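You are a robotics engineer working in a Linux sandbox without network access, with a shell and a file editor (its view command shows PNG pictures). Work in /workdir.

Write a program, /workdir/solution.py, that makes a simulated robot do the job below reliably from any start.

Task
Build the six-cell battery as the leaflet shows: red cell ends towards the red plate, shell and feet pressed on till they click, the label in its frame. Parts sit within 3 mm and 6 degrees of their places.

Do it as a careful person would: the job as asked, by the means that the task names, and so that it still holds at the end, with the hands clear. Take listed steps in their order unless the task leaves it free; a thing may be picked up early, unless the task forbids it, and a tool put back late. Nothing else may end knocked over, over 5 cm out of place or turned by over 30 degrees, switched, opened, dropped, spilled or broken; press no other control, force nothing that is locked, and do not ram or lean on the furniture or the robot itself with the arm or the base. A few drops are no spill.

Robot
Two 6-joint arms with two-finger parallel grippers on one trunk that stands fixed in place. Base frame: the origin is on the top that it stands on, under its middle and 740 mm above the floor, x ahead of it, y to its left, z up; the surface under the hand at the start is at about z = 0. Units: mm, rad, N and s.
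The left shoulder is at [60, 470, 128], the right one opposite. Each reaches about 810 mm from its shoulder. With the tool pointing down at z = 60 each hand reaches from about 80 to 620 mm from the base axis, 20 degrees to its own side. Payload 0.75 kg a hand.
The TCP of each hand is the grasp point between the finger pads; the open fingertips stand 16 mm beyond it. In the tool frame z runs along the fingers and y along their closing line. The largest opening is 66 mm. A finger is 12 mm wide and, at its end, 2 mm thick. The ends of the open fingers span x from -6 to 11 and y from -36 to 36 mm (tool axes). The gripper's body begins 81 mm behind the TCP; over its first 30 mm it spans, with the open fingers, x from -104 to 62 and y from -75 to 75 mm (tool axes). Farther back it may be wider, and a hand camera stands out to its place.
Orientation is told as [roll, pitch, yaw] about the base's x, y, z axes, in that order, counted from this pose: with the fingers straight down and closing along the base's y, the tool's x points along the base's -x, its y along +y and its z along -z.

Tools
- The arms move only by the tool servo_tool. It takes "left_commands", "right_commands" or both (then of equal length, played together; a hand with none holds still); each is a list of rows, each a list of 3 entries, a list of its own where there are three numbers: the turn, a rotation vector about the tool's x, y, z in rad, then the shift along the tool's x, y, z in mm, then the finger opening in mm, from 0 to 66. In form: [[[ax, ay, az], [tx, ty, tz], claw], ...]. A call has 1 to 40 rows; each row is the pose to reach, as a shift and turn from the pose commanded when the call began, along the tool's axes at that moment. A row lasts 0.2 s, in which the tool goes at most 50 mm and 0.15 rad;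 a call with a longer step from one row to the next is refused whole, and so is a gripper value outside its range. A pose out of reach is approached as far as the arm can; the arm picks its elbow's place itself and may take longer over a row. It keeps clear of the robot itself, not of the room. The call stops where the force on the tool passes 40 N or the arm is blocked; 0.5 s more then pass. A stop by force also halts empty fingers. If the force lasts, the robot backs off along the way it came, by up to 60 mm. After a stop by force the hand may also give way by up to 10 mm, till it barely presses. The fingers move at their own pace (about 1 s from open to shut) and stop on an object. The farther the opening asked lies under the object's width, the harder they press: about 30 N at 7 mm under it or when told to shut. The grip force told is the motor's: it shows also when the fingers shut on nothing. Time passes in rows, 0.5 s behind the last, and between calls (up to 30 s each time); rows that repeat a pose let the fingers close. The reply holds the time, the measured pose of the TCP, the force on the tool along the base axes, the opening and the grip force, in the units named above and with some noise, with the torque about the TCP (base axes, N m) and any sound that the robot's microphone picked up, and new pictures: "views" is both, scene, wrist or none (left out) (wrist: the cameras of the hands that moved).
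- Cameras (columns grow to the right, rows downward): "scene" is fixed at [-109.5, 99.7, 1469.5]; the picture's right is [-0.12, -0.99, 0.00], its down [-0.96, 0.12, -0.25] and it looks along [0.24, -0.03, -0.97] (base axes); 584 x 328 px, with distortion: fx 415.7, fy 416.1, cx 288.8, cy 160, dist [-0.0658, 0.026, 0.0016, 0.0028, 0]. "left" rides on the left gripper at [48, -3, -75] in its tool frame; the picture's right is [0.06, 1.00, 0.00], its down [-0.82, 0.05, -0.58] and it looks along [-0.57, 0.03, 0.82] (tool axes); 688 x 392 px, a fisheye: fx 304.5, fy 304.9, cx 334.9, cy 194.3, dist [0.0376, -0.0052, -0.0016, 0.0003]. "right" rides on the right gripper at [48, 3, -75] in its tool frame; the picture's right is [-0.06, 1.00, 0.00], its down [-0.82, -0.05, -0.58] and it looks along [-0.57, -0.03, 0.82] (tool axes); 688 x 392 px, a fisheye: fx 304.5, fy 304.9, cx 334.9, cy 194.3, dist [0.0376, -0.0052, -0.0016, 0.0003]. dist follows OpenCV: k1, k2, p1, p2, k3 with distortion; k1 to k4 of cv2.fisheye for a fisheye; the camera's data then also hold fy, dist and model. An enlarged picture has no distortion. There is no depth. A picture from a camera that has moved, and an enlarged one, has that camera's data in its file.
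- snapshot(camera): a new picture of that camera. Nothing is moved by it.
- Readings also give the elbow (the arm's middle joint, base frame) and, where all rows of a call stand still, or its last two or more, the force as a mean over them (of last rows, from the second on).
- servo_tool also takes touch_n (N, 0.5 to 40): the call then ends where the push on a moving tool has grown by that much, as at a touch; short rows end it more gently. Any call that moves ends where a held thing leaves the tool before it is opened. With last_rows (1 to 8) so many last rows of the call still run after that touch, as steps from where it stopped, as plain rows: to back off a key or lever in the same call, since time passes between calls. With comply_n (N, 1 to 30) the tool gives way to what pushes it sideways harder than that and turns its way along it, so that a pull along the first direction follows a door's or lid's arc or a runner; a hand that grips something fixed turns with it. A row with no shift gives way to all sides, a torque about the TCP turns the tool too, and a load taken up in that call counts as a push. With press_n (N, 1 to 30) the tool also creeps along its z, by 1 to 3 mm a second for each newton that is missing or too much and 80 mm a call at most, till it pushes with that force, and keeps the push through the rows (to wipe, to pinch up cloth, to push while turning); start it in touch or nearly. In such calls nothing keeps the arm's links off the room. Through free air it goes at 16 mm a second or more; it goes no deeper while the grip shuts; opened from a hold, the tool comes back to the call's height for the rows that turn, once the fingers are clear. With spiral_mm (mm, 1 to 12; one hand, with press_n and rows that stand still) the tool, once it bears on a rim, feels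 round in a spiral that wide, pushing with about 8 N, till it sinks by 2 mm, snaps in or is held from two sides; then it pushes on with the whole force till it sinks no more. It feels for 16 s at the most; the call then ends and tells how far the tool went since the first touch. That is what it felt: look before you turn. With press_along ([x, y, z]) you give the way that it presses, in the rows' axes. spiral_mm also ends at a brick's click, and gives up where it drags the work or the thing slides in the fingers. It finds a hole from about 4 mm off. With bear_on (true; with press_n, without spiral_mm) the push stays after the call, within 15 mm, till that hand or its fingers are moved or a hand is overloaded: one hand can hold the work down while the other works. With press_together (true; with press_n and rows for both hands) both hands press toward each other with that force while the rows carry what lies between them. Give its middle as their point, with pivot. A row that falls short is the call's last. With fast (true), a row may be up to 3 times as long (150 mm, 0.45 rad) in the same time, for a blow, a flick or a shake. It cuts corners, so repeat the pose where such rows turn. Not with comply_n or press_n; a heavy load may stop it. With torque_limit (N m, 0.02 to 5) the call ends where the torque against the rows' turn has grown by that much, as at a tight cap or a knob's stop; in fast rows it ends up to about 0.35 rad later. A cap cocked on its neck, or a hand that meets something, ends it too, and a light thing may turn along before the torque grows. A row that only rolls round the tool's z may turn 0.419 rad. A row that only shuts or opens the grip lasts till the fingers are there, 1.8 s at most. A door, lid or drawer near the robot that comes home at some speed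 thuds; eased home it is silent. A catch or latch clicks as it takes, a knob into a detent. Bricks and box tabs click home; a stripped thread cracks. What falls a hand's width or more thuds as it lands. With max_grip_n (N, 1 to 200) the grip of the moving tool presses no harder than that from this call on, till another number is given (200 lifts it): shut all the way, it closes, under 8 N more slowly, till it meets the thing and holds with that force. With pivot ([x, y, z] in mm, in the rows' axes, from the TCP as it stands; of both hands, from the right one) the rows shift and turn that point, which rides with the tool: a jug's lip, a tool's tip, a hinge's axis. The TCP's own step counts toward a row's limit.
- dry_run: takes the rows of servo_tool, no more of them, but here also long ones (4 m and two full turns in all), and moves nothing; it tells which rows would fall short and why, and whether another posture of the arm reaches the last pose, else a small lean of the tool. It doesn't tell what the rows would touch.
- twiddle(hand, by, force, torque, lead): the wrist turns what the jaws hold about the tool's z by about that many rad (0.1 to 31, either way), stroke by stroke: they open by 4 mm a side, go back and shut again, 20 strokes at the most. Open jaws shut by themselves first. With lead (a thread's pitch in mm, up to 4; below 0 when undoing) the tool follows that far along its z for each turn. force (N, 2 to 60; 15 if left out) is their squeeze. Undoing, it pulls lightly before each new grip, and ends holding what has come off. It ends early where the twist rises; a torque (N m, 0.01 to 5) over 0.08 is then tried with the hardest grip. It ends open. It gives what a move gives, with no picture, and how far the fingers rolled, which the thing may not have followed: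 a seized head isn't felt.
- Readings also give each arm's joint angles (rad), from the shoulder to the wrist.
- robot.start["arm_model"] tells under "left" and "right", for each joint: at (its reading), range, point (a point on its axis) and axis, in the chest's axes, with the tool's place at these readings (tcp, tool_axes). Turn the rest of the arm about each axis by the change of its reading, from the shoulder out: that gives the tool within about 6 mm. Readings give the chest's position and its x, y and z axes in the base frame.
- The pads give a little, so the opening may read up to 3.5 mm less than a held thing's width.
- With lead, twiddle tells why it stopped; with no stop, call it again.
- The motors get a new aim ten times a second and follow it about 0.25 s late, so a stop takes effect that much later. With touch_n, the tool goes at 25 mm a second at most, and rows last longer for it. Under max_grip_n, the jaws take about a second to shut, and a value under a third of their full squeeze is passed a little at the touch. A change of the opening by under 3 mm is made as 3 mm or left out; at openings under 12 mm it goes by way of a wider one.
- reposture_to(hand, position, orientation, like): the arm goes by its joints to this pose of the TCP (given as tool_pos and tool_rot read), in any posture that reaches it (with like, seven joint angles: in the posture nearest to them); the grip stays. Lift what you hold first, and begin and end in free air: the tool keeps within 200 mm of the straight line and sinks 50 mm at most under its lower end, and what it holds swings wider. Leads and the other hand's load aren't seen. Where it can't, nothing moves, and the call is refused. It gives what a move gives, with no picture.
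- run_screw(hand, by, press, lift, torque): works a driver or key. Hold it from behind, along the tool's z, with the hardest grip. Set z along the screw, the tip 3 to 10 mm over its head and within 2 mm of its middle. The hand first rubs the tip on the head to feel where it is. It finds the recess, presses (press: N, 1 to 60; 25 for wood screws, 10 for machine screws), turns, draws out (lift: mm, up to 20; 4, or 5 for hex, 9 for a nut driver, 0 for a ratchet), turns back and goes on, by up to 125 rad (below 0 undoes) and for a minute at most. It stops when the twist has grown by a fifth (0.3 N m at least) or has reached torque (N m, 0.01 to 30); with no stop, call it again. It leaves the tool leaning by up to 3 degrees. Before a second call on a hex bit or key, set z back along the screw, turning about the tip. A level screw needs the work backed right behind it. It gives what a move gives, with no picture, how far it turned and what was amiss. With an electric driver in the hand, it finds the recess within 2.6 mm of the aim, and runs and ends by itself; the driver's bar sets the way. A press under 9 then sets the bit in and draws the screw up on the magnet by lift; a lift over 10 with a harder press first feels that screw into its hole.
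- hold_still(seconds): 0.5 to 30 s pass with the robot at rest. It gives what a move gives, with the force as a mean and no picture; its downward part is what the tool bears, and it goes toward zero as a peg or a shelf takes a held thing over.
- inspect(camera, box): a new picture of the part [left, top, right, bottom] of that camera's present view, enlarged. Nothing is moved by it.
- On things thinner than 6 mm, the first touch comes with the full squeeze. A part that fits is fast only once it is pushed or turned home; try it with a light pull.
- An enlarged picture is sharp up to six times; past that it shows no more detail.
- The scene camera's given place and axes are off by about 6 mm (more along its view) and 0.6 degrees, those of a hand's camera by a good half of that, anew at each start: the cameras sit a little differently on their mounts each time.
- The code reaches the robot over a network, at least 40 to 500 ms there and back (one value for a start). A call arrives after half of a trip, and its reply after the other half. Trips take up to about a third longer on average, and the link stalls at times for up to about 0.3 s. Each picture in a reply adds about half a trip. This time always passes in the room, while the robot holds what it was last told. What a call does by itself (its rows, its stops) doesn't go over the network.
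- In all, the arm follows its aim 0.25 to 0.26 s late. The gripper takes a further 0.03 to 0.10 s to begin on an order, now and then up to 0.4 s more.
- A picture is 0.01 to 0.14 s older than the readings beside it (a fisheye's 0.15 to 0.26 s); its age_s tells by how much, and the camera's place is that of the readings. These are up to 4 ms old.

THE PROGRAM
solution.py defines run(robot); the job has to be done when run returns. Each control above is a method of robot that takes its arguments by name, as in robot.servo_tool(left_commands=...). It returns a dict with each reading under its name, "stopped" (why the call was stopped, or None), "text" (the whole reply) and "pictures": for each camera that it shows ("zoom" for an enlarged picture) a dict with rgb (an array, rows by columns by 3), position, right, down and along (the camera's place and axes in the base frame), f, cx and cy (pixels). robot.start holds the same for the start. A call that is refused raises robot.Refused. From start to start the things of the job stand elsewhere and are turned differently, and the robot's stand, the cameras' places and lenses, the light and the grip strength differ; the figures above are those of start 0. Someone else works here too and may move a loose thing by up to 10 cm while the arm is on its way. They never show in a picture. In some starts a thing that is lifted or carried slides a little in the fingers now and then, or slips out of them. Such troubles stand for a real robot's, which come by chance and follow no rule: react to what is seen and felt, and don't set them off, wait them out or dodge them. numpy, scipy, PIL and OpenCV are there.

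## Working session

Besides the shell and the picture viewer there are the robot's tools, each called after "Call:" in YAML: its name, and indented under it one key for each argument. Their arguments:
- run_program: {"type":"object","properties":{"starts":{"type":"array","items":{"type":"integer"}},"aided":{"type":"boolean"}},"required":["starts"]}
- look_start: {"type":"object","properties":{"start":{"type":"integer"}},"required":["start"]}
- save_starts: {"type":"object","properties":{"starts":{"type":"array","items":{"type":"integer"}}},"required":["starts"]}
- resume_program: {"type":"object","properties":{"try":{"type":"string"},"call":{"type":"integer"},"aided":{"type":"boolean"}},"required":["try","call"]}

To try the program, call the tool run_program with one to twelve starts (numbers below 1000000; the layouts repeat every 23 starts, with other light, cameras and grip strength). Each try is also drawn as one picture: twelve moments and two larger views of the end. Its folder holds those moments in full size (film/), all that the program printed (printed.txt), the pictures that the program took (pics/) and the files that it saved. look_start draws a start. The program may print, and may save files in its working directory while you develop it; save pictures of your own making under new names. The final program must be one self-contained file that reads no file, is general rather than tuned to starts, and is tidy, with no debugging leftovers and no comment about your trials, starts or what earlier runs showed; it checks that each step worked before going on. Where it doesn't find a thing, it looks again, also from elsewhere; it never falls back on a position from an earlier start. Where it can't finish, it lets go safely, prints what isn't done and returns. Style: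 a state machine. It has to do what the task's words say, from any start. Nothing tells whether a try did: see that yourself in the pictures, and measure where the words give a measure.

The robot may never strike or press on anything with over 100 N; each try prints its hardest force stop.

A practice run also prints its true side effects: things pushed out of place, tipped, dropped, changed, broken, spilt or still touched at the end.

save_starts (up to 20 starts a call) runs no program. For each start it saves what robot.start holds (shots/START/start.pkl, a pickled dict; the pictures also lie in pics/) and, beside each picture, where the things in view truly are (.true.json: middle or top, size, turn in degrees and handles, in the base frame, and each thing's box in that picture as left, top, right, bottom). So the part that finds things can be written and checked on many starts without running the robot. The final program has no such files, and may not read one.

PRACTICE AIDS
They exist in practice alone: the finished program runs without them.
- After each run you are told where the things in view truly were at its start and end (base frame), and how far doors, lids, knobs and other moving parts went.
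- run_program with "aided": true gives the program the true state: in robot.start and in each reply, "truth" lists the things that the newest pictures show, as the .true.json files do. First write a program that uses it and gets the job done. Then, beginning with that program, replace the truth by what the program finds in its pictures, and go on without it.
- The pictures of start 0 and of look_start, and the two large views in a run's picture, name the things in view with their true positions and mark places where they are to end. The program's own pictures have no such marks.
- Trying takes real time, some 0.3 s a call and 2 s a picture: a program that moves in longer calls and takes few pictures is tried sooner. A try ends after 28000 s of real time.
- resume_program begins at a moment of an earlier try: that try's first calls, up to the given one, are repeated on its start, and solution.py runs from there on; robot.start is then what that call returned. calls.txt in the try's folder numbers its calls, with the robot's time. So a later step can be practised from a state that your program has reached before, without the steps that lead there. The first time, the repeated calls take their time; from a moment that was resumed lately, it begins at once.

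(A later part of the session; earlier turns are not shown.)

```bash
cd /workdir; ls runs runs/*; python3 -c "
import json,glob
for s in range(26):
    T={}
    for f in glob.glob(f'shots/{s}/pics/*.true.json'):
        d=json.load(open(f))
        for t in d['things']:
            T[(t['name'],tuple(t['centre']))]=t
        ex=[k for k in d if k not in ('time_s','things')]
        if ex: print(ex)
    print('==',s, json.load(open(f'shots/{s}/pics/000_scene.json'))['position'])
    line=''
    for k,t in sorted(T.items()):
        nm=''.join(w[0] for w in t['name'].split())
        line+=f\"{nm}{[int(x) for x in t['centre']]}y{int(t['yaw'])}\"+(f\"t{t['tilt']}\" if t['tilt'] else '')+' '
        ex=[k for k in t if k not in ('name','centre','size','yaw','tilt','foot_top_z','box')]
        if ex: line+=str(ex)
    print(line.replace(', ',','))
"
```

```text
runs:
002_start5

runs/002_start5:
pics
== 0 [-109.5, 99.7, 1469.5]
bcp[335,178,15]y-110 gpb[72,-256,9]y-105 rl[463,-133,75]y-79 rcp[352,226,15]y-110 rc[125,132,13]y-140t6 rc[141,-19,9]y21 rc[142,-144,9]y109 rc[251,324,17]y-148t3 rc[393,-103,9]y-81 rc[407,22,9]y133 rf[317,-449,10]y34 rf[354,-235,4]y129 us[441,-372,16]y82t5 wcp[319,131,15]y-110 wcp[369,273,15]y-110 yc[178,-255,9]y159 
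== 1 [-10.2, -146.2, 1148.2]
bcp[377,165,15]y-90 gpb[285,-573,15]y-88 rl[357,-39,75]y-90 rcp[377,215,15]y-90 rc[13,117,9]y143 rc[114,-134,9]y109 rc[172,233,13]y-17t15 rc[240,370,9]y-80 rc[332,72,15]y-22t11 rc[374,398,9]y14 rf[206,-103,4]y-110 rf[449,-148,4]y-127 us[550,-291,10]y-56 wcp[377,115,15]y-90 wcp[377,265,15]y-90 yc[235,-453,12]y-29t12 
== 2 [-205.8, 678.7, 1223.3]
bcp[373,270,15]y-94 gpb[128,54,9]y-172 rl[435,-16,75]y-83 rcp[377,320,15]y-94 rc[-8,231,9]y-133 rc[38,162,9]y-16 rc[248,187,15]y170t11 rc[276,474,9]y-63t179 rc[319,449,12]y-119t41 rc[368,75,9]y67 rf[161,-242,4]y-47 rf[388,-370,10]y-77 us[491,-204,14]y173t4 wcp[370,220,15]y-94 wcp[381,369,15]y-94 yc[223,-284,15]y65 
== 3 [-306.5, 952.7, 1592.5]
bcp[394,268,15]y-78 gpb[281,-526,13]y-126t6 rl[413,-74,75]y-105 rcp[384,317,15]y-78 rc[67,334,9]y44 rc[104,94,9]y4 rc[131,220,9]y-138 rc[153,-24,9]y-9 rc[296,96,9]y12 rc[433,48,9]y94 rf[250,-286,10]y81 rf[295,-238,10]y-91 us[410,-318,16]y-100 wcp[374,366,15]y-78 wcp[405,219,15]y-78 yc[189,-162,9]y71 
== 4 [-187.5, -553.2, 861.8]
bcp[369,264,15]y-90 gpb[208,-288,9]y78 rl[413,6,75]y-97 rcp[369,314,15]y-90 rc[114,12,9]y111 rc[179,172,15]y-177t11 rc[264,416,14]y-108t10 rc[350,161,14]y82t9 rc[360,475,9]y8 rc[437,416,9]y-53 rf[138,-53,4]y-11 rf[405,-231,10]y-79 us[471,-244,16]y-96 wcp[369,214,15]y-90 wcp[370,364,15]y-90 yc[338,-417,15]y-164 
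== 5 [104.8, 817.6, 445.0]
bcp[370,131,15]y-95 gpb[213,-330,12]y-31t3 ls[275,-100,15]y-90 rl[467,-143,75]y-87 rcp[375,181,15]y-95 rc[109,151,9]y163 rc[224,225,15]y-23t11 rc[289,360,9]y-33t128 rc[374,-53,9]y116 rc[391,330,9]y52t34 rc[460,198,9]y48t169 rf[393,-185,4]y-38 us[438,-422,16]y65 wcp[366,82,15]y-95 wcp[379,231,15]y-95 yc[343,-308,15]y154 
== 6 [-317.3, 944.3, 890.1]
bcp[387,201,15]y-87 gpb[474,-472,3]y-104t90 rl[375,-129,75]y-95 rcp[384,251,15]y-87 rc[-16,122,9]y127 rc[133,-6,9]y-138 rc[159,73,9]y76 rc[172,-87,9]y138 rc[352,369,12]y116t6 rc[464,322,9]y59t168 rf[120,-349,4]y-172 rf[363,-254,4]y7 us[453,-356,16]y178 wcp[382,301,15]y-87 wcp[390,151,15]y-87 yc[147,-257,9]y173 
== 7 [-277.0, -528.6, 895.2]
bcp[377,265,15]y-90 gpb[317,-173,7]y-32t95 rl[374,9,75]y-91 rcp[377,315,15]y-90 rc[58,168,9]y-15 rc[93,90,9]y115 rc[96,227,9]y-156 rc[175,18,9]y108 rc[257,461,9]y5 rc[364,107,9]y-28t32 rf[149,-58,4]y-68 rf[155,-172,4]y-18 us[498,-280,16]y53 wcp[377,215,15]y-90 wcp[377,365,15]y-90 yc[151,-298,9]y-107 
== 8 [114.5, 902.4, 388.0]
bcp[382,227,15]y-90 gpb[150,-117,9]y174 rl[396,-53,75]y-100 rcp[382,277,15]y-90 rc[91,89,9]y-72 rc[115,329,9]y-14 rc[165,150,9]y101 rc[264,383,13]y33t7 rc[322,84,9]y-66t82 rc[460,208,9]y-76t146 rf[156,-179,4]y-130 rf[592,-105,4]y172 us[373,-468,16]y49 wcp[382,177,15]y-90 wcp[382,327,15]y-90 yc[466,-155,9]y7 
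== 9 [-66.6, 90.2, 1108.7]
bcp[377,165,15]y-90 gpb[138,-241,9]y-179 rl[464,-100,75]y-99 rcp[377,215,15]y-90 rc[109,332,9]y152 rc[163,-59,9]y-180 rc[178,-152,9]y-72 rc[220,82,15]y-15t11 rc[222,367,9]y-171t175 rc[374,-16,9]y-55 rf[265,-388,10]y95 rf[455,-219,4]y66 us[460,-389,15]y6t2 wcp[377,115,15]y-90 wcp[377,265,15]y-90 yc[124,-362,9]y-12 
== 10 [-206.1, -393.4, 1022.8]
bcp[377,265,15]y-90 gpb[452,-127,9]y43 rl[363,0,75]y-88 rcp[377,315,15]y-90 rc[65,77,9]y26 rc[101,325,9]y-30 rc[234,300,15]y22t170 rc[368,403,15]y-13t10 rc[383,483,9]y107 rc[404,113,9]y-85 rf[191,-133,4]y-73 rf[350,-391,14]y-107t34 us[479,-316,16]y-38t3 wcp[377,215,15]y-90 wcp[377,365,15]y-90 yc[415,-455,15]y106 
== 11 [-133.4, -433.1, 1021.6]
bcp[377,365,15]y-90 gpb[167,98,9]y-99 rl[474,110,75]y-92 rcp[377,415,15]y-90 rc[100,292,9]y68 rc[104,114,9]y-110 rc[200,518,14]y-74t9 rc[252,568,9]y54t39 rc[379,136,9]y92 rc[459,421,9]y-135t168 rf[134,-132,4]y143 rf[475,-69,4]y150 us[362,-157,16]y-108 wcp[377,315,15]y-90 wcp[377,465,15]y-90 yc[280,-202,15]y-156 
== 12 [-996.4, 1517.9, 1426.7]
bcp[377,265,15]y-90 gpb[150,-65,9]y-18 l[587,357,133]y-90 rl[410,-16,75]y-94 rcp[377,315,15]y-90 rc[101,104,9]y129 rc[130,284,9]y-37t170 rc[246,147,9]y-23t79 rc[279,487,9]y27t138 rc[449,456,9]y-82 rc[498,93,9]y26 rf[269,-350,13]y106t24 us[312,-493,15]y93t3 wcp[377,215,15]y-90 wcp[377,365,15]y-90 yc[541,-162,9]y53 
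== 13 [-301.7, -497.4, 857.3]
bcp[398,352,15]y-89 gpb[246,-235,15]y179 rl[477,73,75]y-78 rcp[397,402,15]y-89 rc[29,166,9]y-144 rc[31,273,9]y83 rc[117,222,9]y40 rc[191,37,9]y69 rc[223,544,9]y-157 rc[381,56,9]y-52 rf[269,-107,10]y173 rf[387,140,4]y97 us[450,-286,15]y-148t3 wcp[396,452,15]y-89 wcp[400,302,15]y-89 yc[126,-59,9]y-40 
== 14 [-288.7, 491.1, 846.3]
bcp[392,142,15]y-92 gpb[338,-591,9]y150 rl[429,-93,75]y-107 rcp[393,192,15]y-92 rc[62,99,9]y128 rc[146,-82,9]y105 rc[281,66,15]y-151t11 rc[360,21,12]y-71t15 rc[401,343,9]y-40 rc[466,55,9]y116t157 rf[137,-169,4]y92 rf[199,-175,4]y-24 us[449,-290,15]y37t3 wcp[390,92,15]y-92 wcp[395,242,15]y-92 yc[291,-309,15]y113 
== 15 [-141.3, -612.0, 783.6]
bcp[377,265,15]y-90 gpb[86,-234,9]y177 rl[370,-15,75]y-99 rcp[377,315,15]y-90 rc[75,233,9]y87 rc[131,-5,9]y42 rc[146,351,9]y101 rc[300,336,17]y-126t8 rc[334,467,9]y-62 rc[417,101,9]y-67 rf[65,-323,4]y-149 rf[438,-122,4]y-100 us[395,-244,16]y175 wcp[377,215,15]y-90 wcp[377,365,15]y-90 yc[310,-151,9]y12 
== 16 [-191.7, -495.2, 946.1]
bcp[377,365,15]y-90 gpb[221,-203,13]y8t4 rl[467,58,75]y-96 rcp[377,415,15]y-90 rc[32,258,9]y150 rc[54,181,9]y58 rc[179,217,9]y139 rc[394,200,9]y-164t101 rc[402,569,9]y158 rc[410,161,9]y72t29 rf[122,-177,4]y113 rf[316,-145,10]y160 us[513,-208,15]y-152t2 wcp[377,315,15]y-90 wcp[377,465,15]y-90 yc[375,-39,12]y86t10 
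== 17 [-217.7, -506.7, 886.9]
bcp[369,276,15]y-90 gpb[515,-177,9]y5 rl[364,-59,75]y-79 rcp[370,326,15]y-90 rc[104,159,9]y-125 rc[186,-93,9]y71 rc[226,416,15]y1 rc[366,410,15]y163 rc[373,70,9]y-115 rc[443,285,9]y-63 rf[84,-254,4]y72 rf[253,-219,10]y-73 us[404,-358,15]y93t5 wcp[369,226,15]y-90 wcp[370,376,15]y-90 yc[541,-106,9]y19 
== 18 [-168.8, -641.1, 914.8]
bcp[377,165,15]y-90 gpb[308,-545,13]y133t5 rl[363,-86,75]y-88 rcp[377,215,15]y-90 rc[81,-61,9]y79 rc[94,200,9]y133 rc[170,-123,9]y-43 rc[184,386,9]y-131 rc[210,199,15]y2t11 rc[306,54,13]y-134t40 rf[329,-261,10]y89 rf[330,-324,10]y-111 us[456,-360,16]y-81 wcp[377,115,15]y-90 wcp[377,265,15]y-90 yc[115,-291,9]y88 
== 19 [-439.5, 1288.0, 1003.2]
bcp[409,189,15]y-97 gpb[49,-162,9]y-22 rl[453,-119,75]y-77 rcp[416,239,15]y-97 rc[118,96,9]y-138 rc[142,-104,9]y-91 rc[255,238,17]y85t11 rc[298,346,15]y-20t11 rc[345,32,9]y-70 rc[405,14,9]y92 rf[189,-101,4]y114 rf[288,-265,10]y-107 us[466,-351,16]y-129 wcp[403,140,15]y-97 wcp[422,289,15]y-97 yc[300,-420,15]y73 
== 20 [-271.3, -492.2, 840.5]
bcp[382,401,15]y-98 gpb[515,-115,9]y27 rl[433,64,75]y-94 rcp[389,451,15]y-98 rc[91,200,9]y-46 rc[115,74,9]y89 rc[193,138,9]y-69 rc[221,448,15]y29t11 rc[317,586,12]y99t14 rc[336,250,9]y-62t20 rf[143,-261,10]y-66 rf[157,-177,10]y67 us[312,-248,16]y-104 wcp[375,351,15]y-98 wcp[395,500,15]y-98 yc[149,-35,12]y-15t9 
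== 21 [-733.2, 1440.2, 1440.3]
bcp[390,137,15]y-91 gpb[575,-209,9]y-167 rl[391,-90,75]y-96 rcp[391,187,15]y-91 rc[87,-59,9]y21 rc[106,154,9]y-6 rc[151,257,9]y119 rc[284,221,15]y24t10 rc[402,369,9]y145 rc[474,199,9]y81t169 rf[125,-278,4]y25 rf[267,-449,10]y20 us[393,-308,16]y78 wcp[389,87,15]y-91 wcp[391,237,15]y-91 yc[50,-271,9]y-94 
== 22 [110.6, 858.5, 674.5]
bcp[384,199,15]y-88 gpb[146,-179,9]y-170 rl[418,-111,75]y-90 rcp[382,249,15]y-88 rc[55,102,9]y-9 rc[143,13,9]y65 rc[157,-69,9]y152 rc[248,360,12]y42t7 rc[415,-3,9]y-56 rc[461,309,9]y-88t146 rf[128,-320,4]y-65 rf[339,-148,4]y-57 us[548,-361,14]y-138t3 wcp[381,299,15]y-88 wcp[385,149,15]y-88 yc[328,-301,15]y-97 
== 23 [-248.8, 1299.9, 1154.7]
bcp[335,178,15]y-110 gpb[72,-256,9]y-105 rl[463,-133,75]y-79 rcp[352,226,15]y-110 rc[125,132,13]y-140t6 rc[141,-19,9]y21 rc[142,-144,9]y109 rc[251,324,17]y-148t3 rc[393,-103,9]y-81 rc[407,22,9]y133 rf[317,-449,10]y34 rf[354,-235,4]y129 us[441,-372,16]y82t5 wcp[319,131,15]y-110 wcp[369,273,15]y-110 yc[178,-255,9]y159 
== 24 [-108.3, 471.3, 914.9]
bcp[377,165,15]y-90 gpb[286,-573,15]y-88 rl[357,-38,75]y-90 rcp[377,215,15]y-90 rc[13,117,9]y143 rc[114,-133,9]y109 rc[172,233,13]y-17t15 rc[240,370,9]y-80 rc[332,72,15]y-22t11 rc[373,398,9]y14 rf[206,-103,4]y-110 rf[449,-148,4]y-127 us[550,-291,10]y-56 wcp[377,115,15]y-90 wcp[377,265,15]y-90 yc[235,-453,12]y-29t12 
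== 25 [-91.6, 585.9, 888.6]
bcp[373,270,15]y-94 gpb[128,54,9]y-172 rl[435,-16,75]y-83 rcp[377,320,15]y-94 rc[-8,231,9]y-133 rc[38,162,9]y-16 rc[248,187,15]y170t11 rc[276,474,9]y-63t179 rc[319,449,12]y-119t41 rc[368,76,9]y67 rf[161,-242,4]y-47 rf[388,-370,10]y-77 us[491,-204,14]y173t4 wcp[369,220,15]y-94 wcp[381,370,15]y-94 yc[224,-284,15]y65 
```

View /workdir/runs/002_start5/pics/000_scene.png

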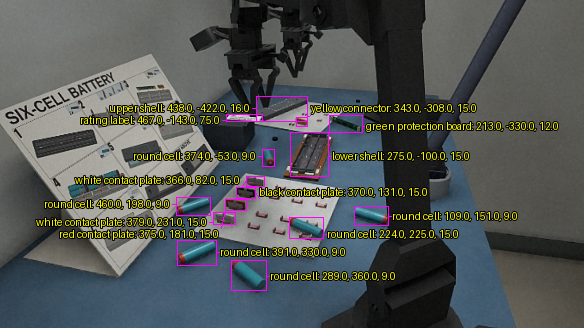

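```bash
mkdir -p /workdir/dev; cd /workdir; cat > dev/base0.py <<'EOF'
import numpy as np, cv2, pickle, time
from scipy.spatial.transform import Rotation as Rot
R0 = np.diag([-1.0, 1.0, -1.0])
def rpy(r, p, y):
    return Rot.from_euler('xyz', [r, p, y]).as_matrix() @ R0
class Arm:
    def __init__(s, robot, side):
        s.robot, s.side = robot, side
        s.take(robot.start)
        s.cp, s.cR = s.p.copy(), s.R.copy()
        s.claw = 66.0
    def take(s, r):
        s.r = r
        s.p = np.array(r[s.side + '_tool_pos'], float)
        s.R = rpy(*r[s.side + '_tool_rot'])
    def go(s, p, R, claw=None, step=40, hold=1, **kw):
        p = np.array(p, float)
        if claw is not None: s.claw = claw
        d = s.cR.T @ (p - s.cp)
        w = Rot.from_matrix(s.cR.T @ R).as_rotvec()
        n = max(1, int(np.ceil(max(np.linalg.norm(d) / step, np.linalg.norm(w) / 0.14))))
        rows = [[list(w * k / n), list(d * k / n), s.claw] for k in range(1, n + 1)]
        rows += [rows[-1]] * hold
        r = s.robot.servo_tool(**{s.side + '_commands': rows}, **kw)
        s.cp, s.cR = p, R
        s.take(r)
        print(s.side, 'cmd', p.round(1), 'got', s.p, r[s.side + '_tool_rot'], 'F', r[s.side + '_contact_force'], r['stopped'], 't', r['t'])
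        return r
EOF
cat dev/base0.py > solution.py; cat >> solution.py <<'EOF'
def run(robot):
    L, R = Arm(robot, 'left'), Arm(robot, 'right')
    print(robot.start.get('truth'))
    r = robot.inspect(camera='scene', box=[0, 50, 240, 280]); print(r['text']); print({k:(v if k!='rgb' else v.shape) for k,v in r['pictures']['zoom'].items()})
    r = robot.inspect(camera='scene', box=[10, 100, 110, 170])
    r = robot.inspect(camera='scene', box=[80, 80, 150, 140])
    r = robot.inspect(camera='scene', box=[120, 60, 190, 130])
    r = robot.inspect(camera='scene', box=[50, 150, 150, 220])
    L.go([330, 270, 260], rpy(0, -0.35, 0), views='wrist')
    r = robot.inspect(camera='left', box=[200, 0, 480, 300]); print(r['text']); print({k:(v if k!='rgb' else v.shape) for k,v in r['pictures']['zoom'].items()})
    r = R.go([250, -100, 150], rpy(0, 0, 0), views='wrist'); print(r['text'])
    r = robot.inspect(camera='right', box=[170, 0, 500, 200])
    R.go([250, -100, 100], rpy(0, 0, 0), views='wrist')
    R.go([250, -100, 70], rpy(0, 0, 0), views='wrist')
    r = robot.inspect(camera='right', box=[100, 0, 340, 200])
    r = robot.inspect(camera='right', box=[340, 0, 580, 200])
    R.go([250, -100, 70], rpy(0, 0, 0), claw=0, hold=8, views='wrist')
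    r = robot.inspect(camera='right', box=[250, 60, 420, 200])
    R.go([290, -100, 130], rpy(0, 0.5, 0), claw=66, hold=8, views='both')
    r = robot.inspect(camera='right', box=[170, 0, 500, 200])
    print(r['text'])
EOF
```

```text
(no output)
```

Call:
run_program:
  starts: [5]
  aided: true

```text
start 5: the program ran to its end; ended at 19 s after 17 calls; force stops 0; side effects: none; picture: runs/004_start5/film.png
truly, at the start (base frame, mm): round cell middle [391.0, 330.0, 9.0], turned 52.0 degrees; round cell middle [109.0, 151.0, 9.0], turned 163.0 degrees; round cell middle [224.0, 225.0, 15.0], turned -23.0 degrees; round cell middle [289.0, 360.0, 9.0], turned -33.0 degrees; round cell middle [374.0, -53.0, 9.0], turned 116.0 degrees; round cell middle [460.0, 198.0, 9.0], turned 48.0 degrees; black contact plate middle [370.0, 131.0, 15.0], turned -95.0 degrees; white contact plate middle [379.0, 231.0, 15.0], turned -95.0 degrees; white contact plate middle [366.0, 82.0, 15.0], turned -95.0 degrees; red contact plate middle [375.0, 181.0, 15.0], turned -95.0 degrees; green protection board middle [213.0, -330.0, 12.0], turned -31.0 degrees; yellow connector middle [343.0, -308.0, 15.0], turned 154.0 degrees; rating label middle [467.0, -143.0, 75.0], turned -87.0 degrees; upper shell middle [438.0, -422.0, 16.0], turned 65.0 degrees; rubber foot middle [393.0, -185.0, 4.0], turned -38.0 degrees; lower shell middle [275.0, -100.0, 15.0], turned -90.0 degrees
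truly, at the end (base frame, mm): round cell middle [391.0, 330.0, 9.0], turned 52.0 degrees; round cell middle [109.0, 151.0, 9.0], turned 163.0 degrees; round cell middle [224.0, 225.0, 15.0], turned -23.0 degrees; round cell middle [289.0, 360.0, 9.0], turned -33.0 degrees; round cell middle [374.0, -53.0, 9.0], turned 116.0 degrees; round cell middle [460.0, 198.0, 9.0], turned 48.0 degrees; black contact plate middle [370.0, 131.0, 15.0], turned -95.0 degrees; white contact plate middle [379.0, 231.0, 15.0], turned -95.0 degrees; white contact plate middle [366.0, 82.0, 15.0], turned -95.0 degrees; red contact plate middle [375.0, 181.0, 15.0], turned -95.0 degrees; green protection board middle [213.0, -330.0, 12.0], turned -31.0 degrees; yellow connector middle [343.0, -308.0, 15.0], turned 154.0 degrees; rating label middle [467.0, -143.0, 75.0], turned -87.0 degrees; upper shell middle [438.0, -422.0, 16.0], turned 65.0 degrees; rubber foot middle [393.0, -185.0, 4.0], turned -38.0 degrees; lower shell middle [275.0, -100.0, 15.0], turned -90.0 degrees
 0.0], 'yaw': -87.0, 'tilt': 0, 'foot_top_z': [74.0, 76.0]}, {'name': 'upper shell', 'centre': [438.0, -422.0, 16.0], 'size': [224.0, 58.0, 20.0], 'yaw': 65.0, 'tilt': 0, 'foot_top_z': [6.0, 26.0]}, {'name': 'rubber foot', 'centre': [393.0, -185.0, 4.0], 'size': [16.0, 16.0, 8.0], 'yaw': -38.0, 'tilt': 0, 'foot_top_z': [0.0, 8.0]}, {'name': 'lower shell', 'centre': [275.0, -100.0, 15.0], 'size': [224.0, 58.0, 14.0], 'yaw': -90.0, 'tilt': 0, 'foot_top_z': [8.0, 22.0]}]
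1.37 times; it has an f, cx and cy of its own
{'position': array([104.8, 817.6, 445. ]), 'right': array([-0.9719, -0.2354,  0.    ]), 'down': array([-0.1027,  0.4238, -0.8999]), 'along': array([ 0.2119, -0.8746, -0.436 ]), 'f': 546.5, 'cx': 430.3, 'cy': 157.1, 'age_s': 0.035, 'rgb': (327, 584, 3)}
left cmd [330. 270. 260.] got [329.4 268.  258. ] [0.002, -0.337, 0.005] F [3.6, -5.1, 2.3] None t 4.0
1.92 times; it has an f, cx and cy of its own
{'position': array([260. , 264. , 312.6]), 'right': array([-0.0613,  0.9979, -0.0192]), 'down': array([0.5795, 0.0512, 0.8134]), 'along': array([ 0.8126,  0.0389, -0.5815]), 'f': 583.5, 'cx': 329.8, 'cy': 461.8, 'age_s': 0.189, 'rgb': (688, 688, 3)}
right cmd [ 250. -100.  150.] got [250.4 -98.2 155.4] [0.007, -0.007, 0.0] F [0.2, 1.1, 3.1] None t 6.3
t: 6.3
left_tool_pos: [330.0, 268.7, 257.6]
left_tool_rot: [0.002, -0.338, 0.005]
left_contact_force: [3.2, -4.4, 2.6]
left_torque: [0.04, 0.14, 0.03]
left_gripper_width: 66.1
left_grasp_force: 0.1
left_joint angles: [0.782, -0.239, 0.0, 1.768, -0.243, 1.377, 0.805]
left_elbow: [51.2, 478.8, 433.8]
right_tool_pos: [250.4, -98.2, 155.4]
right_tool_rot: [0.007, -0.007, 0.0]
right_contact_force: [0.2, 1.1, 3.1]
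right_torque: [-0.17, 0.07, 0.01]
right_gripper_width: 66.1
right_grasp_force: 0.0
right_joint angles: [1.098, 0.209, 0.0, 1.541, -0.002, 1.381, 1.098]
right_elbow: [114.9, -363.0, 408.9]
right joints allow a turn about the tool's z of: [1.92, -4.014]
chest position: [0.0, 0.1, 128.1]
chest axes: [[1.0, 0.0, 0.0], [0.0, 1.0, 0.0], [0.0, 0.0, 1.0]]
right cmd [ 250. -100.  100.] got [250.1 -98.3 107.1] [0.009, -0.007, 0.0] F [0.2, 0.6, 2.2] None t 8.3
right cmd [ 250. -100.   70.] got [250.1 -97.5  78.1] [0.01, -0.009, 0.0] F [0.7, 0.5, 1.8] None t 9.7
right cmd [ 250. -100.   70.] got [249.6 -98.3  75.2] [0.01, -0.009, 0.0] F [0.8, 0.7, 2.2] None t 14.4
right cmd [ 290. -100.  130.] got [289.  -98.1 132.4] [0.007, 0.49, 0.0] F [-4.3, -5.3, -1.5] None t 18.3
1.63 times; it has an f, cx and cy of its own
```

```bash
cd /workdir; ls runs/004_start5 runs/004_start5/pics; cat runs/004_start5/calls.txt; cat > dev/mont.py <<'EOF'
import sys
from PIL import Image, ImageDraw
def mont(files, out, cols=2, scale=1.0, label=True):
    ims=[Image.open(f).convert('RGB') for f in files]
    ims=[im.resize((int(im.width*scale),int(im.height*scale)),Image.LANCZOS) for im in ims]
    w=max(i.width for i in ims); h=max(i.height for i in ims)
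    rows=(len(ims)+cols-1)//cols
    W=Image.new('RGB',(w*cols,h*rows))
    for i,im in enumerate(ims):
        if label: ImageDraw.Draw(im).text((3,3),'/'.join(files[i].split('/')[-3::2]),fill=(255,255,0))
        W.paste(im,((i%cols)*w,(i//cols)*h))
    W.save(out)
if __name__=='__main__':
    mont(sys.argv[3:],'/workdir/pics/m.png',int(sys.argv[1]),float(sys.argv[2]))
EOF
python3 dev/mont.py 2 1.3 $(ls runs/004_start5/pics/*zoom*.png | sed -n 2,5p)
```

```text
runs/004_start5:
calls.txt
film
film.png
pics
printed.txt
solution.py

runs/004_start5/pics:
000_left.json
000_left.png
000_right.json
000_right.png
000_scene.json
000_scene.png
001_zoom.json
001_zoom.png
002_zoom.json
002_zoom.png
003_zoom.json
003_zoom.png
004_zoom.json
004_zoom.png
005_zoom.json
005_zoom.png
006_left.json
006_left.png
007_zoom.json
007_zoom.png
008_right.json
008_right.png
010_zoom.json
010_zoom.png
011_right.json
011_right.png
012_right.json
012_right.png
013_zoom.json
013_zoom.png
014_zoom.json
014_zoom.png
015_right.json
015_right.png
017_zoom.json
017_zoom.png
018_right.json
018_right.png
018_scene.json
018_scene.png
019_zoom.json
019_zoom.png
1 0.2 s inspect
2 0.7 s inspect
3 1.1 s inspect
4 1.6 s inspect
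5 2.1 s inspect
6 4.0 s servo_tool
7 4.5 s inspect
8 6.3 s servo_tool
9 6.7 s inspect
10 8.3 s servo_tool
11 9.7 s servo_tool
12 10.2 s inspect
13 10.7 s inspect
14 14.4 s servo_tool
15 14.9 s inspect
16 18.3 s servo_tool
17 18.9 s inspect
```

View /workdir/pics/m.png

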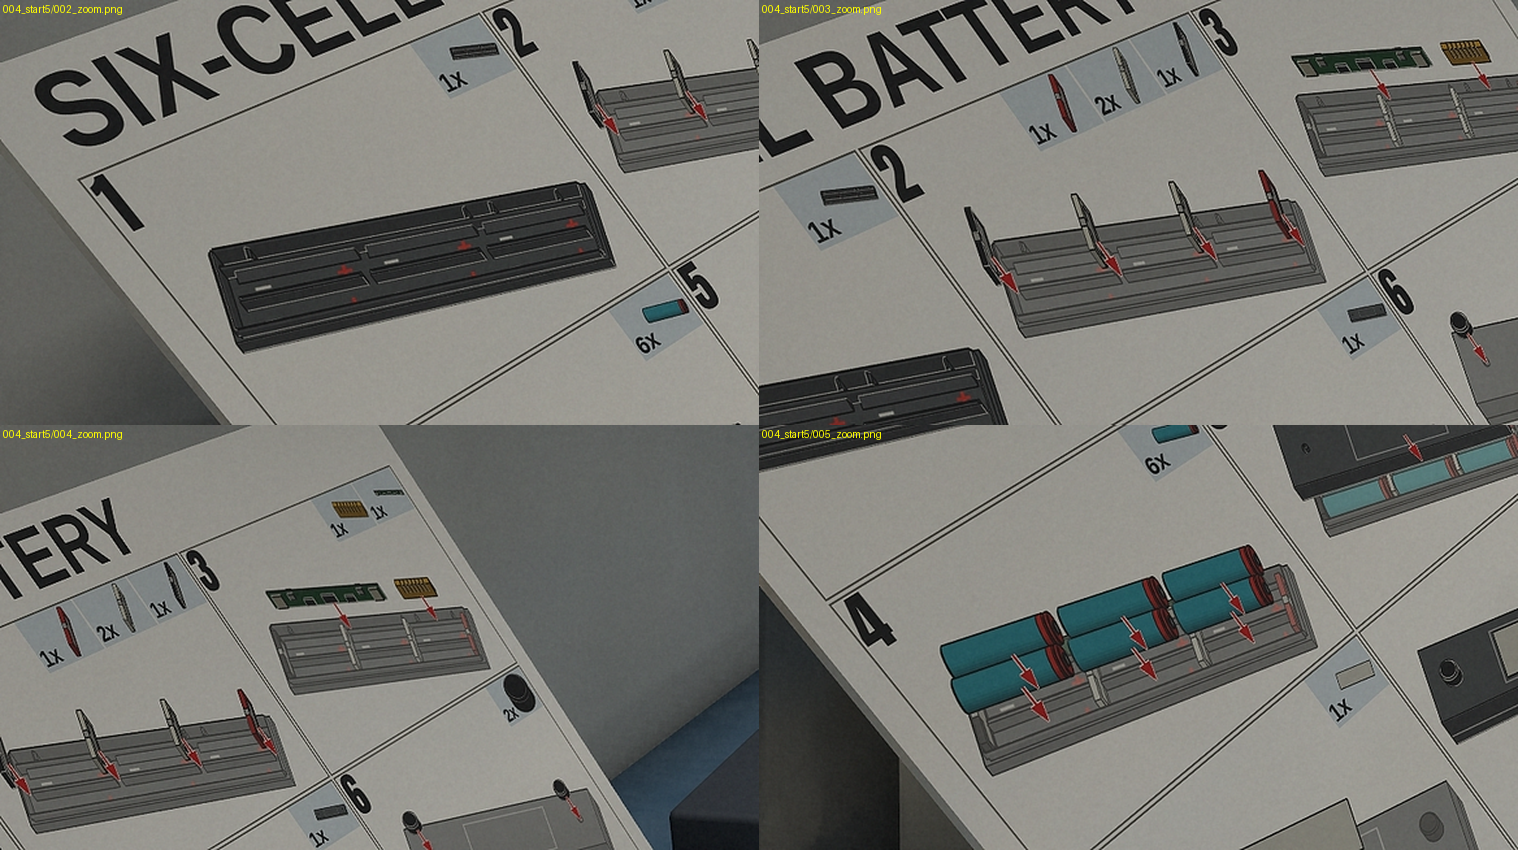

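```bash
cd /workdir/runs/004_start5/pics; python3 ../../../dev/mont.py 2 1.2 007_zoom.png 010_zoom.png 013_zoom.png 014_zoom.png; cp /workdir/pics/m.png /workdir/pics/m2.png;  python3 ../../../dev/mont.py 2 1.3 008_right.png 011_right.png 012_right.png 015_right.png 018_right.png 018_scene.png
```

```text
(no output)
```

View /workdir/pics/m2.png

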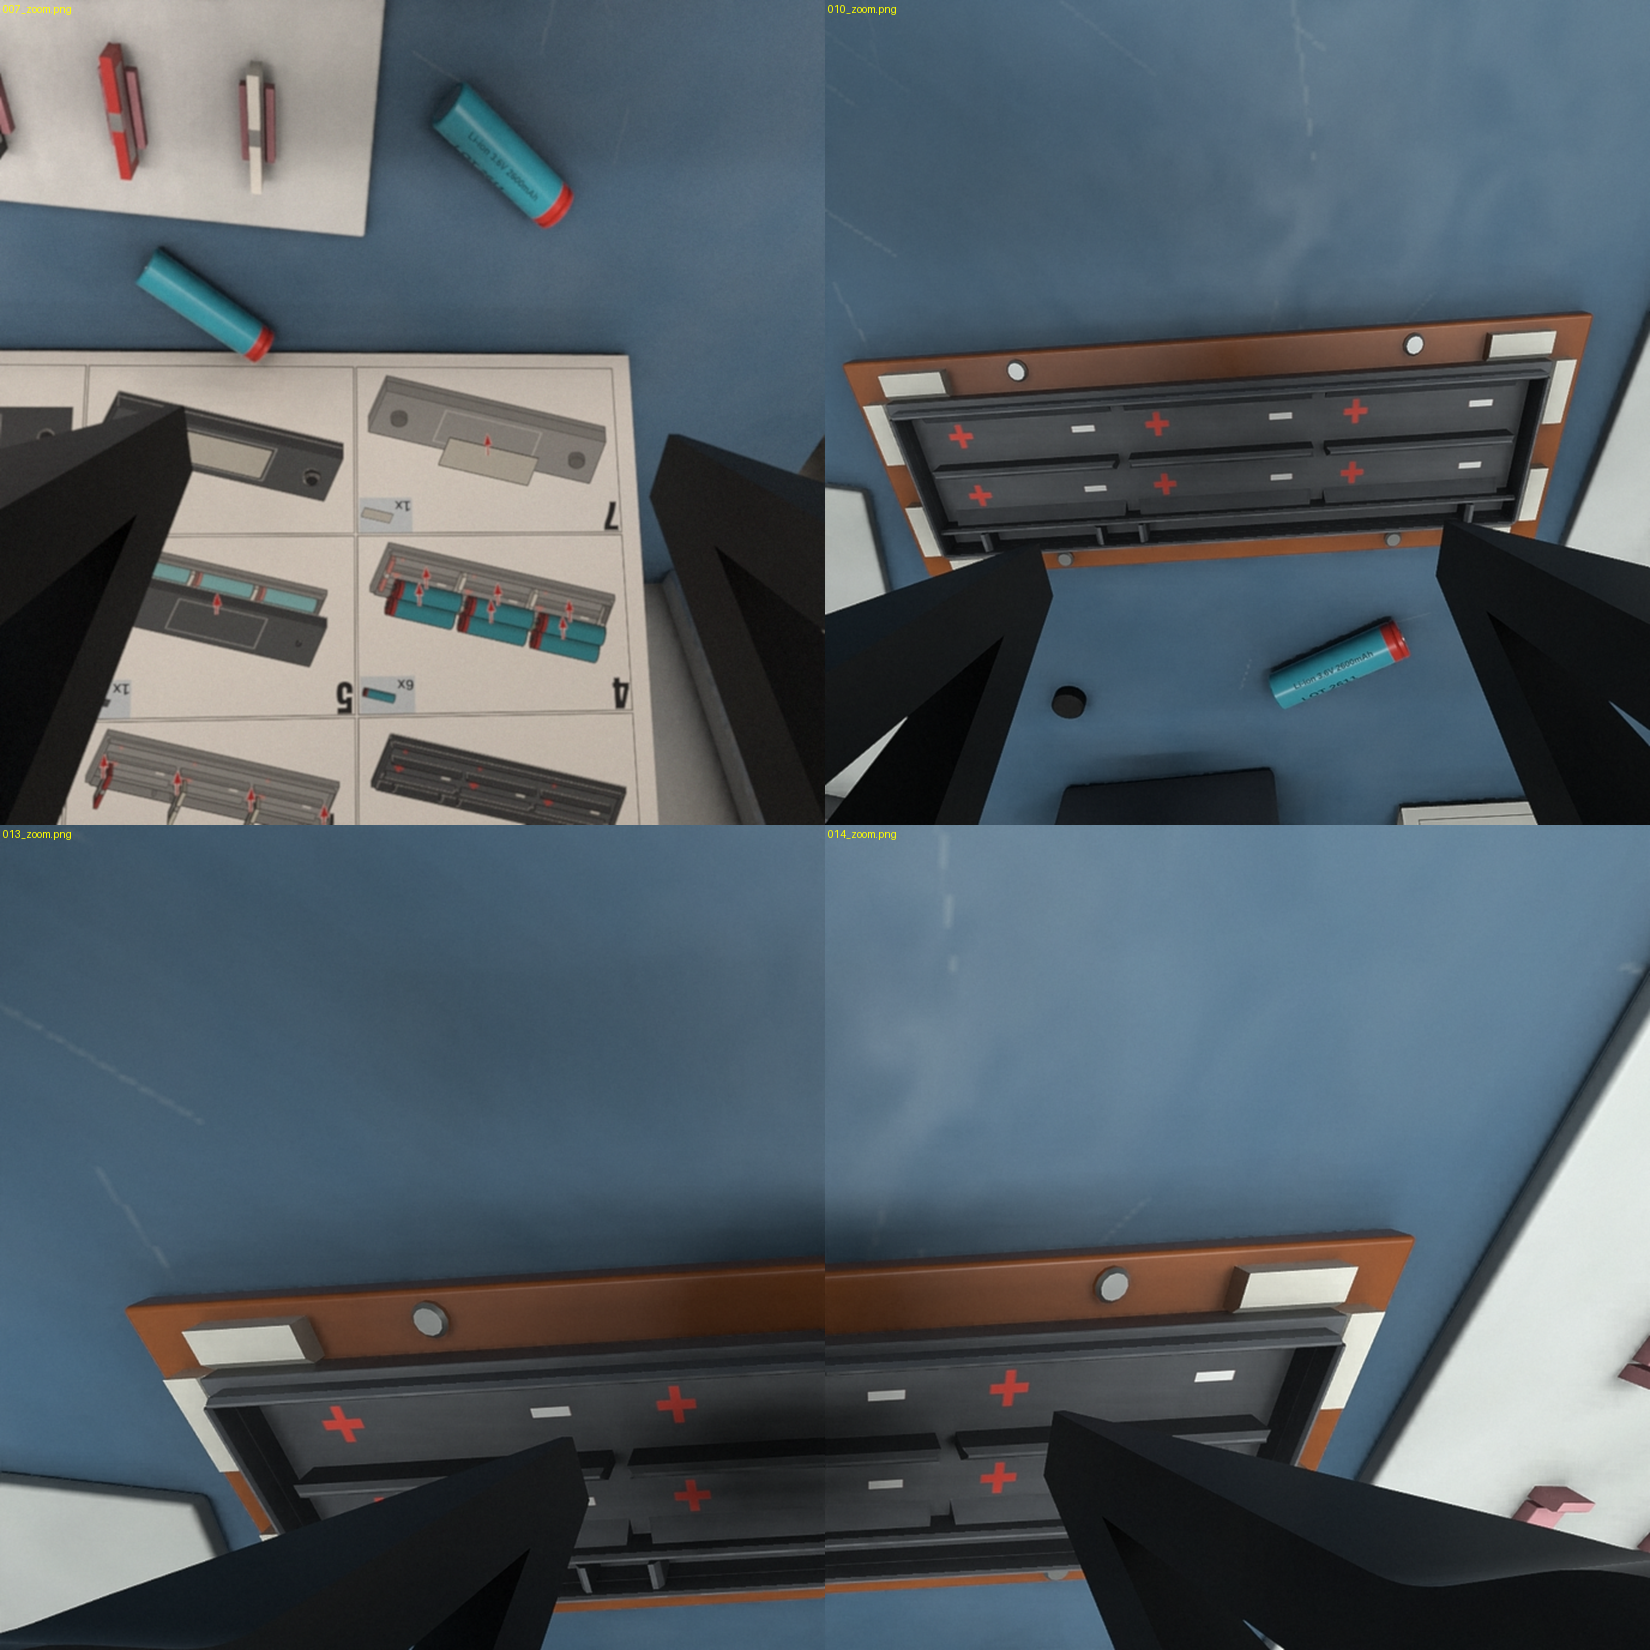

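View /workdir/pics/m.png

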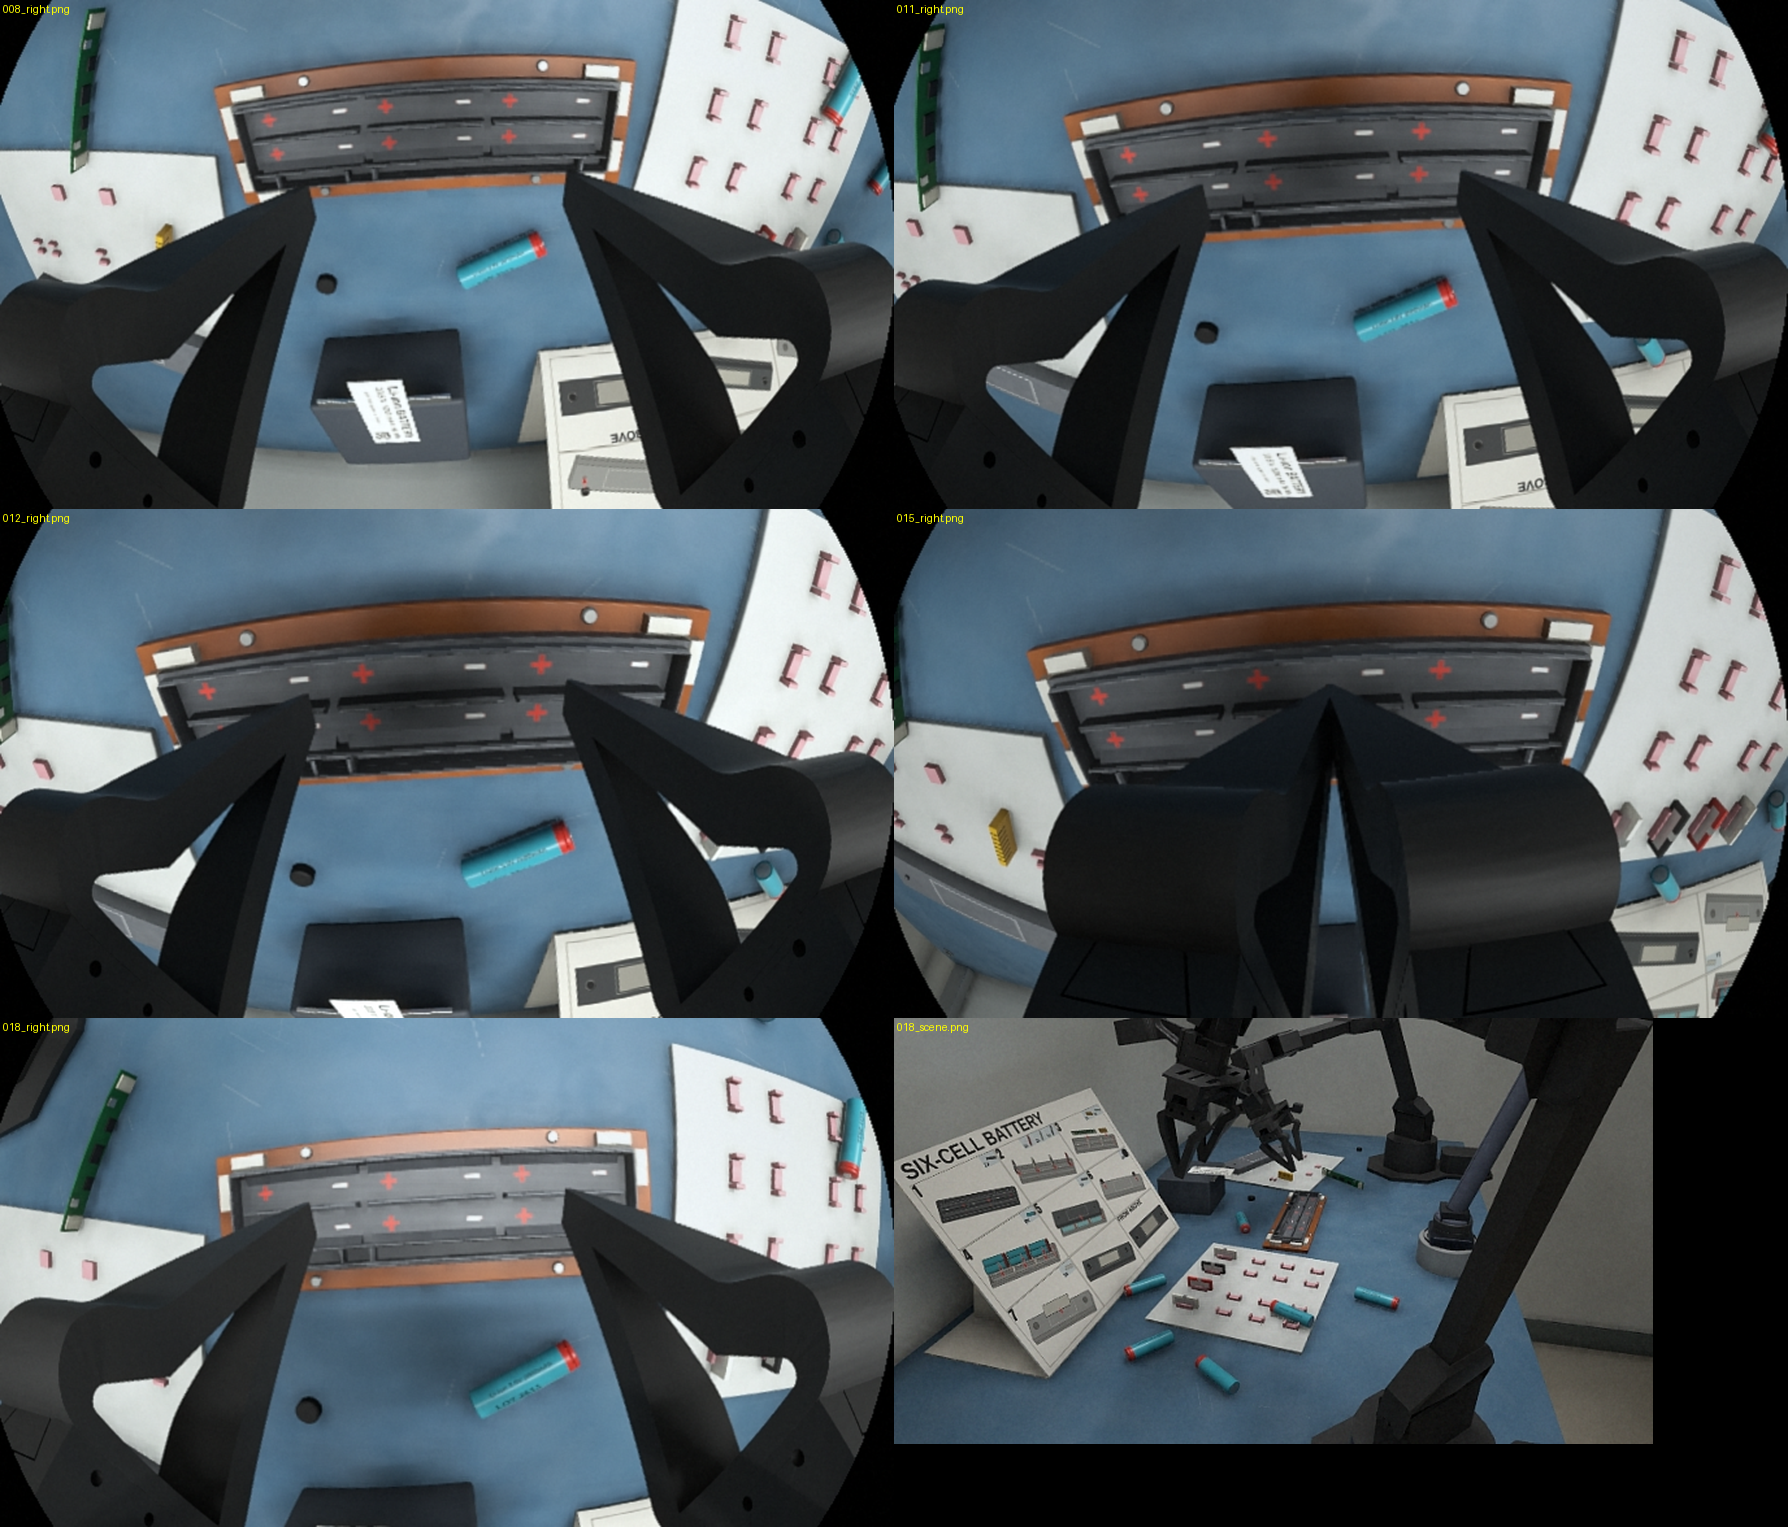

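```bash
cd /workdir; for f in runs/004_start5/pics/0{07,10,13,17,19}_zoom.json runs/004_start5/pics/012_right.json; do cat $f; echo; done; cat > dev/kin0.py <<'EOF'
J6 = [0, 1, 3, 4, 5, 6]
def rotv(w):
    return cv2.Rodrigues(np.asarray(w, float))[0]
def logr(R):
    return Rot.from_matrix(R).as_rotvec()
class Chain:
    def __init__(s, start, side):
        m = start['arm_model'][side]
        c = np.array(start['chest position']); A = np.array(start['chest axes']).T
        s.at = np.array(m['at'])[J6]
        s.lim = np.array(m['range'])[J6]
        s.pt = np.array(m['point'])[J6] @ A.T + c
        s.ax = np.array(m['axis'])[J6] @ A.T
        s.ax /= np.linalg.norm(s.ax, axis=1)[:, None]
        s.p0 = A @ np.array(m['tcp']) + c
        U, _, V = np.linalg.svd(A @ np.array(m['tool_axes']).T)
        s.R0 = U @ V
    def fk(s, q, full=False):
        R, t = np.eye(3), np.zeros(3)
        pts, axs = [], []
        for j in range(6):
            pts.append(R @ s.pt[j] + t); axs.append(R @ s.ax[j])
            Rj = rotv(s.ax[j] * (q[j] - s.at[j]))
            t = t + R @ (s.pt[j] - Rj @ s.pt[j]); R = R @ Rj
        p, Rt = R @ s.p0 + t, R @ s.R0
        return (p, Rt, np.array(pts), np.array(axs)) if full else (p, Rt)
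    def jac(s, q):
        p, R, pts, axs = s.fk(q, True)
        return p, R, np.vstack([np.cross(axs, p - pts).T, axs.T])
    def ik(s, p, R, q):
        q = np.array(q, float)
        for _ in range(60):
            pc, Rc, J = s.jac(q)
            e = np.r_[p - pc, 200 * logr(R @ Rc.T)]
            if np.linalg.norm(e) < 1e-3: break
            J[3:] *= 200
            dq = np.linalg.solve(J.T @ J + 1 * np.eye(6), J.T @ e)
            q += dq * min(1, 0.4 / np.abs(dq).max())
        return q
EOF
cat dev/base0.py dev/kin0.py > solution.py; cat >> solution.py <<'EOF'
def run(robot):
    A = Arm(robot, 'right'); C = Chain(robot.start, 'right')
    np.set_printoptions(precision=1, suppress=True, linewidth=200)
    def rep(r, tag):
        q = np.array(r['right_joint angles'])[J6]
        qc = C.ik(A.cp, A.cR, q)
        p, R = C.fk(q); pr = np.array(r['right_tool_pos']); Rr = rpy(*r['right_tool_rot'])
        qr = C.ik(pr, Rr, q)
        print(tag, 't', r['t'], 'fkerr', p - pr, 'p-cmd', pr - A.cp, 'q-qc mrad', 1000 * (qr - qc), 'F', r['right_contact_force'])
    def mv(p, R=rpy(0,0,0), holds=(0.5,1,3), **k):
        import io, contextlib
        with contextlib.redirect_stdout(io.StringIO()):
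            r = A.go(p, R, **k)
        rep(r, str(p))
        for h in holds:
            rep(robot.hold_still(seconds=h), '    hold')
    mv([270, -100, 100], holds=(0.5, 0.5, 1, 2, 4, 8, 16))
    mv([270, -100, 140], holds=(0.5, 0.5, 1, 2, 4, 8, 16))
    mv([270, -60, 140])
    mv([270, -100, 140])
    mv([310, -100, 140])
    mv([270, -100, 140])
    mv([270, -100, 140], rpy(0, 0, 0.3))
    mv([270, -100, 140])
    mv([270, -100, 140], rpy(0, 0.3, 0))
    mv([270, -100, 140])
    mv([270, -100, 140], rpy(0.3, 0, 0))
    mv([270, -100, 140])
    for z in range(138, 120, -2): mv([270, -100, z], holds=())
    for z in range(124, 140, 2): mv([270, -100, z], holds=())
    for x in range(271, 278, 1): mv([x, -100, 138], holds=())
    for x in range(276, 268, -1): mv([x, -100, 138], holds=())
    mv([270, 80, 140])
    mv([270, 80, 100])
    mv([200, -250, 100])
    mv([200, -250, 140])
EOF
```

```text
{"position": [260.0, 264.0, 312.6], "right": [-0.0613, 0.9979, -0.0192], "down": [0.5795, 0.0512, 0.8134], "along": [0.8126, 0.0389, -0.5815], "f": 583.5, "cx": 329.8, "cy": 461.8, "age_s": 0.189}
{"position": [203.0, -96.2, 229.9], "right": [0.0605, 0.9982, 0.0073], "down": [0.813, -0.0536, 0.5799], "along": [0.5792, -0.0292, -0.8147], "f": 497.4, "cx": 343.6, "cy": 541.1, "age_s": 0.202}
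{"position": [202.7, -95.6, 152.6], "right": [0.0606, 0.9982, 0.0098], "down": [0.8124, -0.055, 0.5806], "along": [0.5799, -0.0271, -0.8142], "f": 599.2, "cx": 676.3, "cy": 616.4, "age_s": 0.191}
{"position": [202.2, -96.5, 149.4], "right": [0.0604, 0.9982, 0.0095], "down": [0.8122, -0.0547, 0.5807], "along": [0.5802, -0.0273, -0.814], "f": 1131.5, "cx": 343.6, "cy": 604.4, "age_s": 0.186}
{"position": [283.3, -96.0, 220.8], "right": [0.0575, 0.9982, -0.0218], "down": [0.9911, -0.0544, 0.1212], "along": [0.1198, -0.0285, -0.9923], "f": 497.4, "cx": 343.6, "cy": 541.1, "age_s": 0.181}
{"position": [202.7, -95.5, 153.0], "right": [0.0607, 0.9981, 0.0101], "down": [0.8123, -0.0552, 0.5807], "along": [0.5801, -0.0269, -0.8141], "f": 304.5, "cx": 334.9, "cy": 194.3, "fy": 304.9, "dist": [0.0376, -0.0052, -0.0016, 0.0003], "model": "fisheye", "age_s": 0.182}
```

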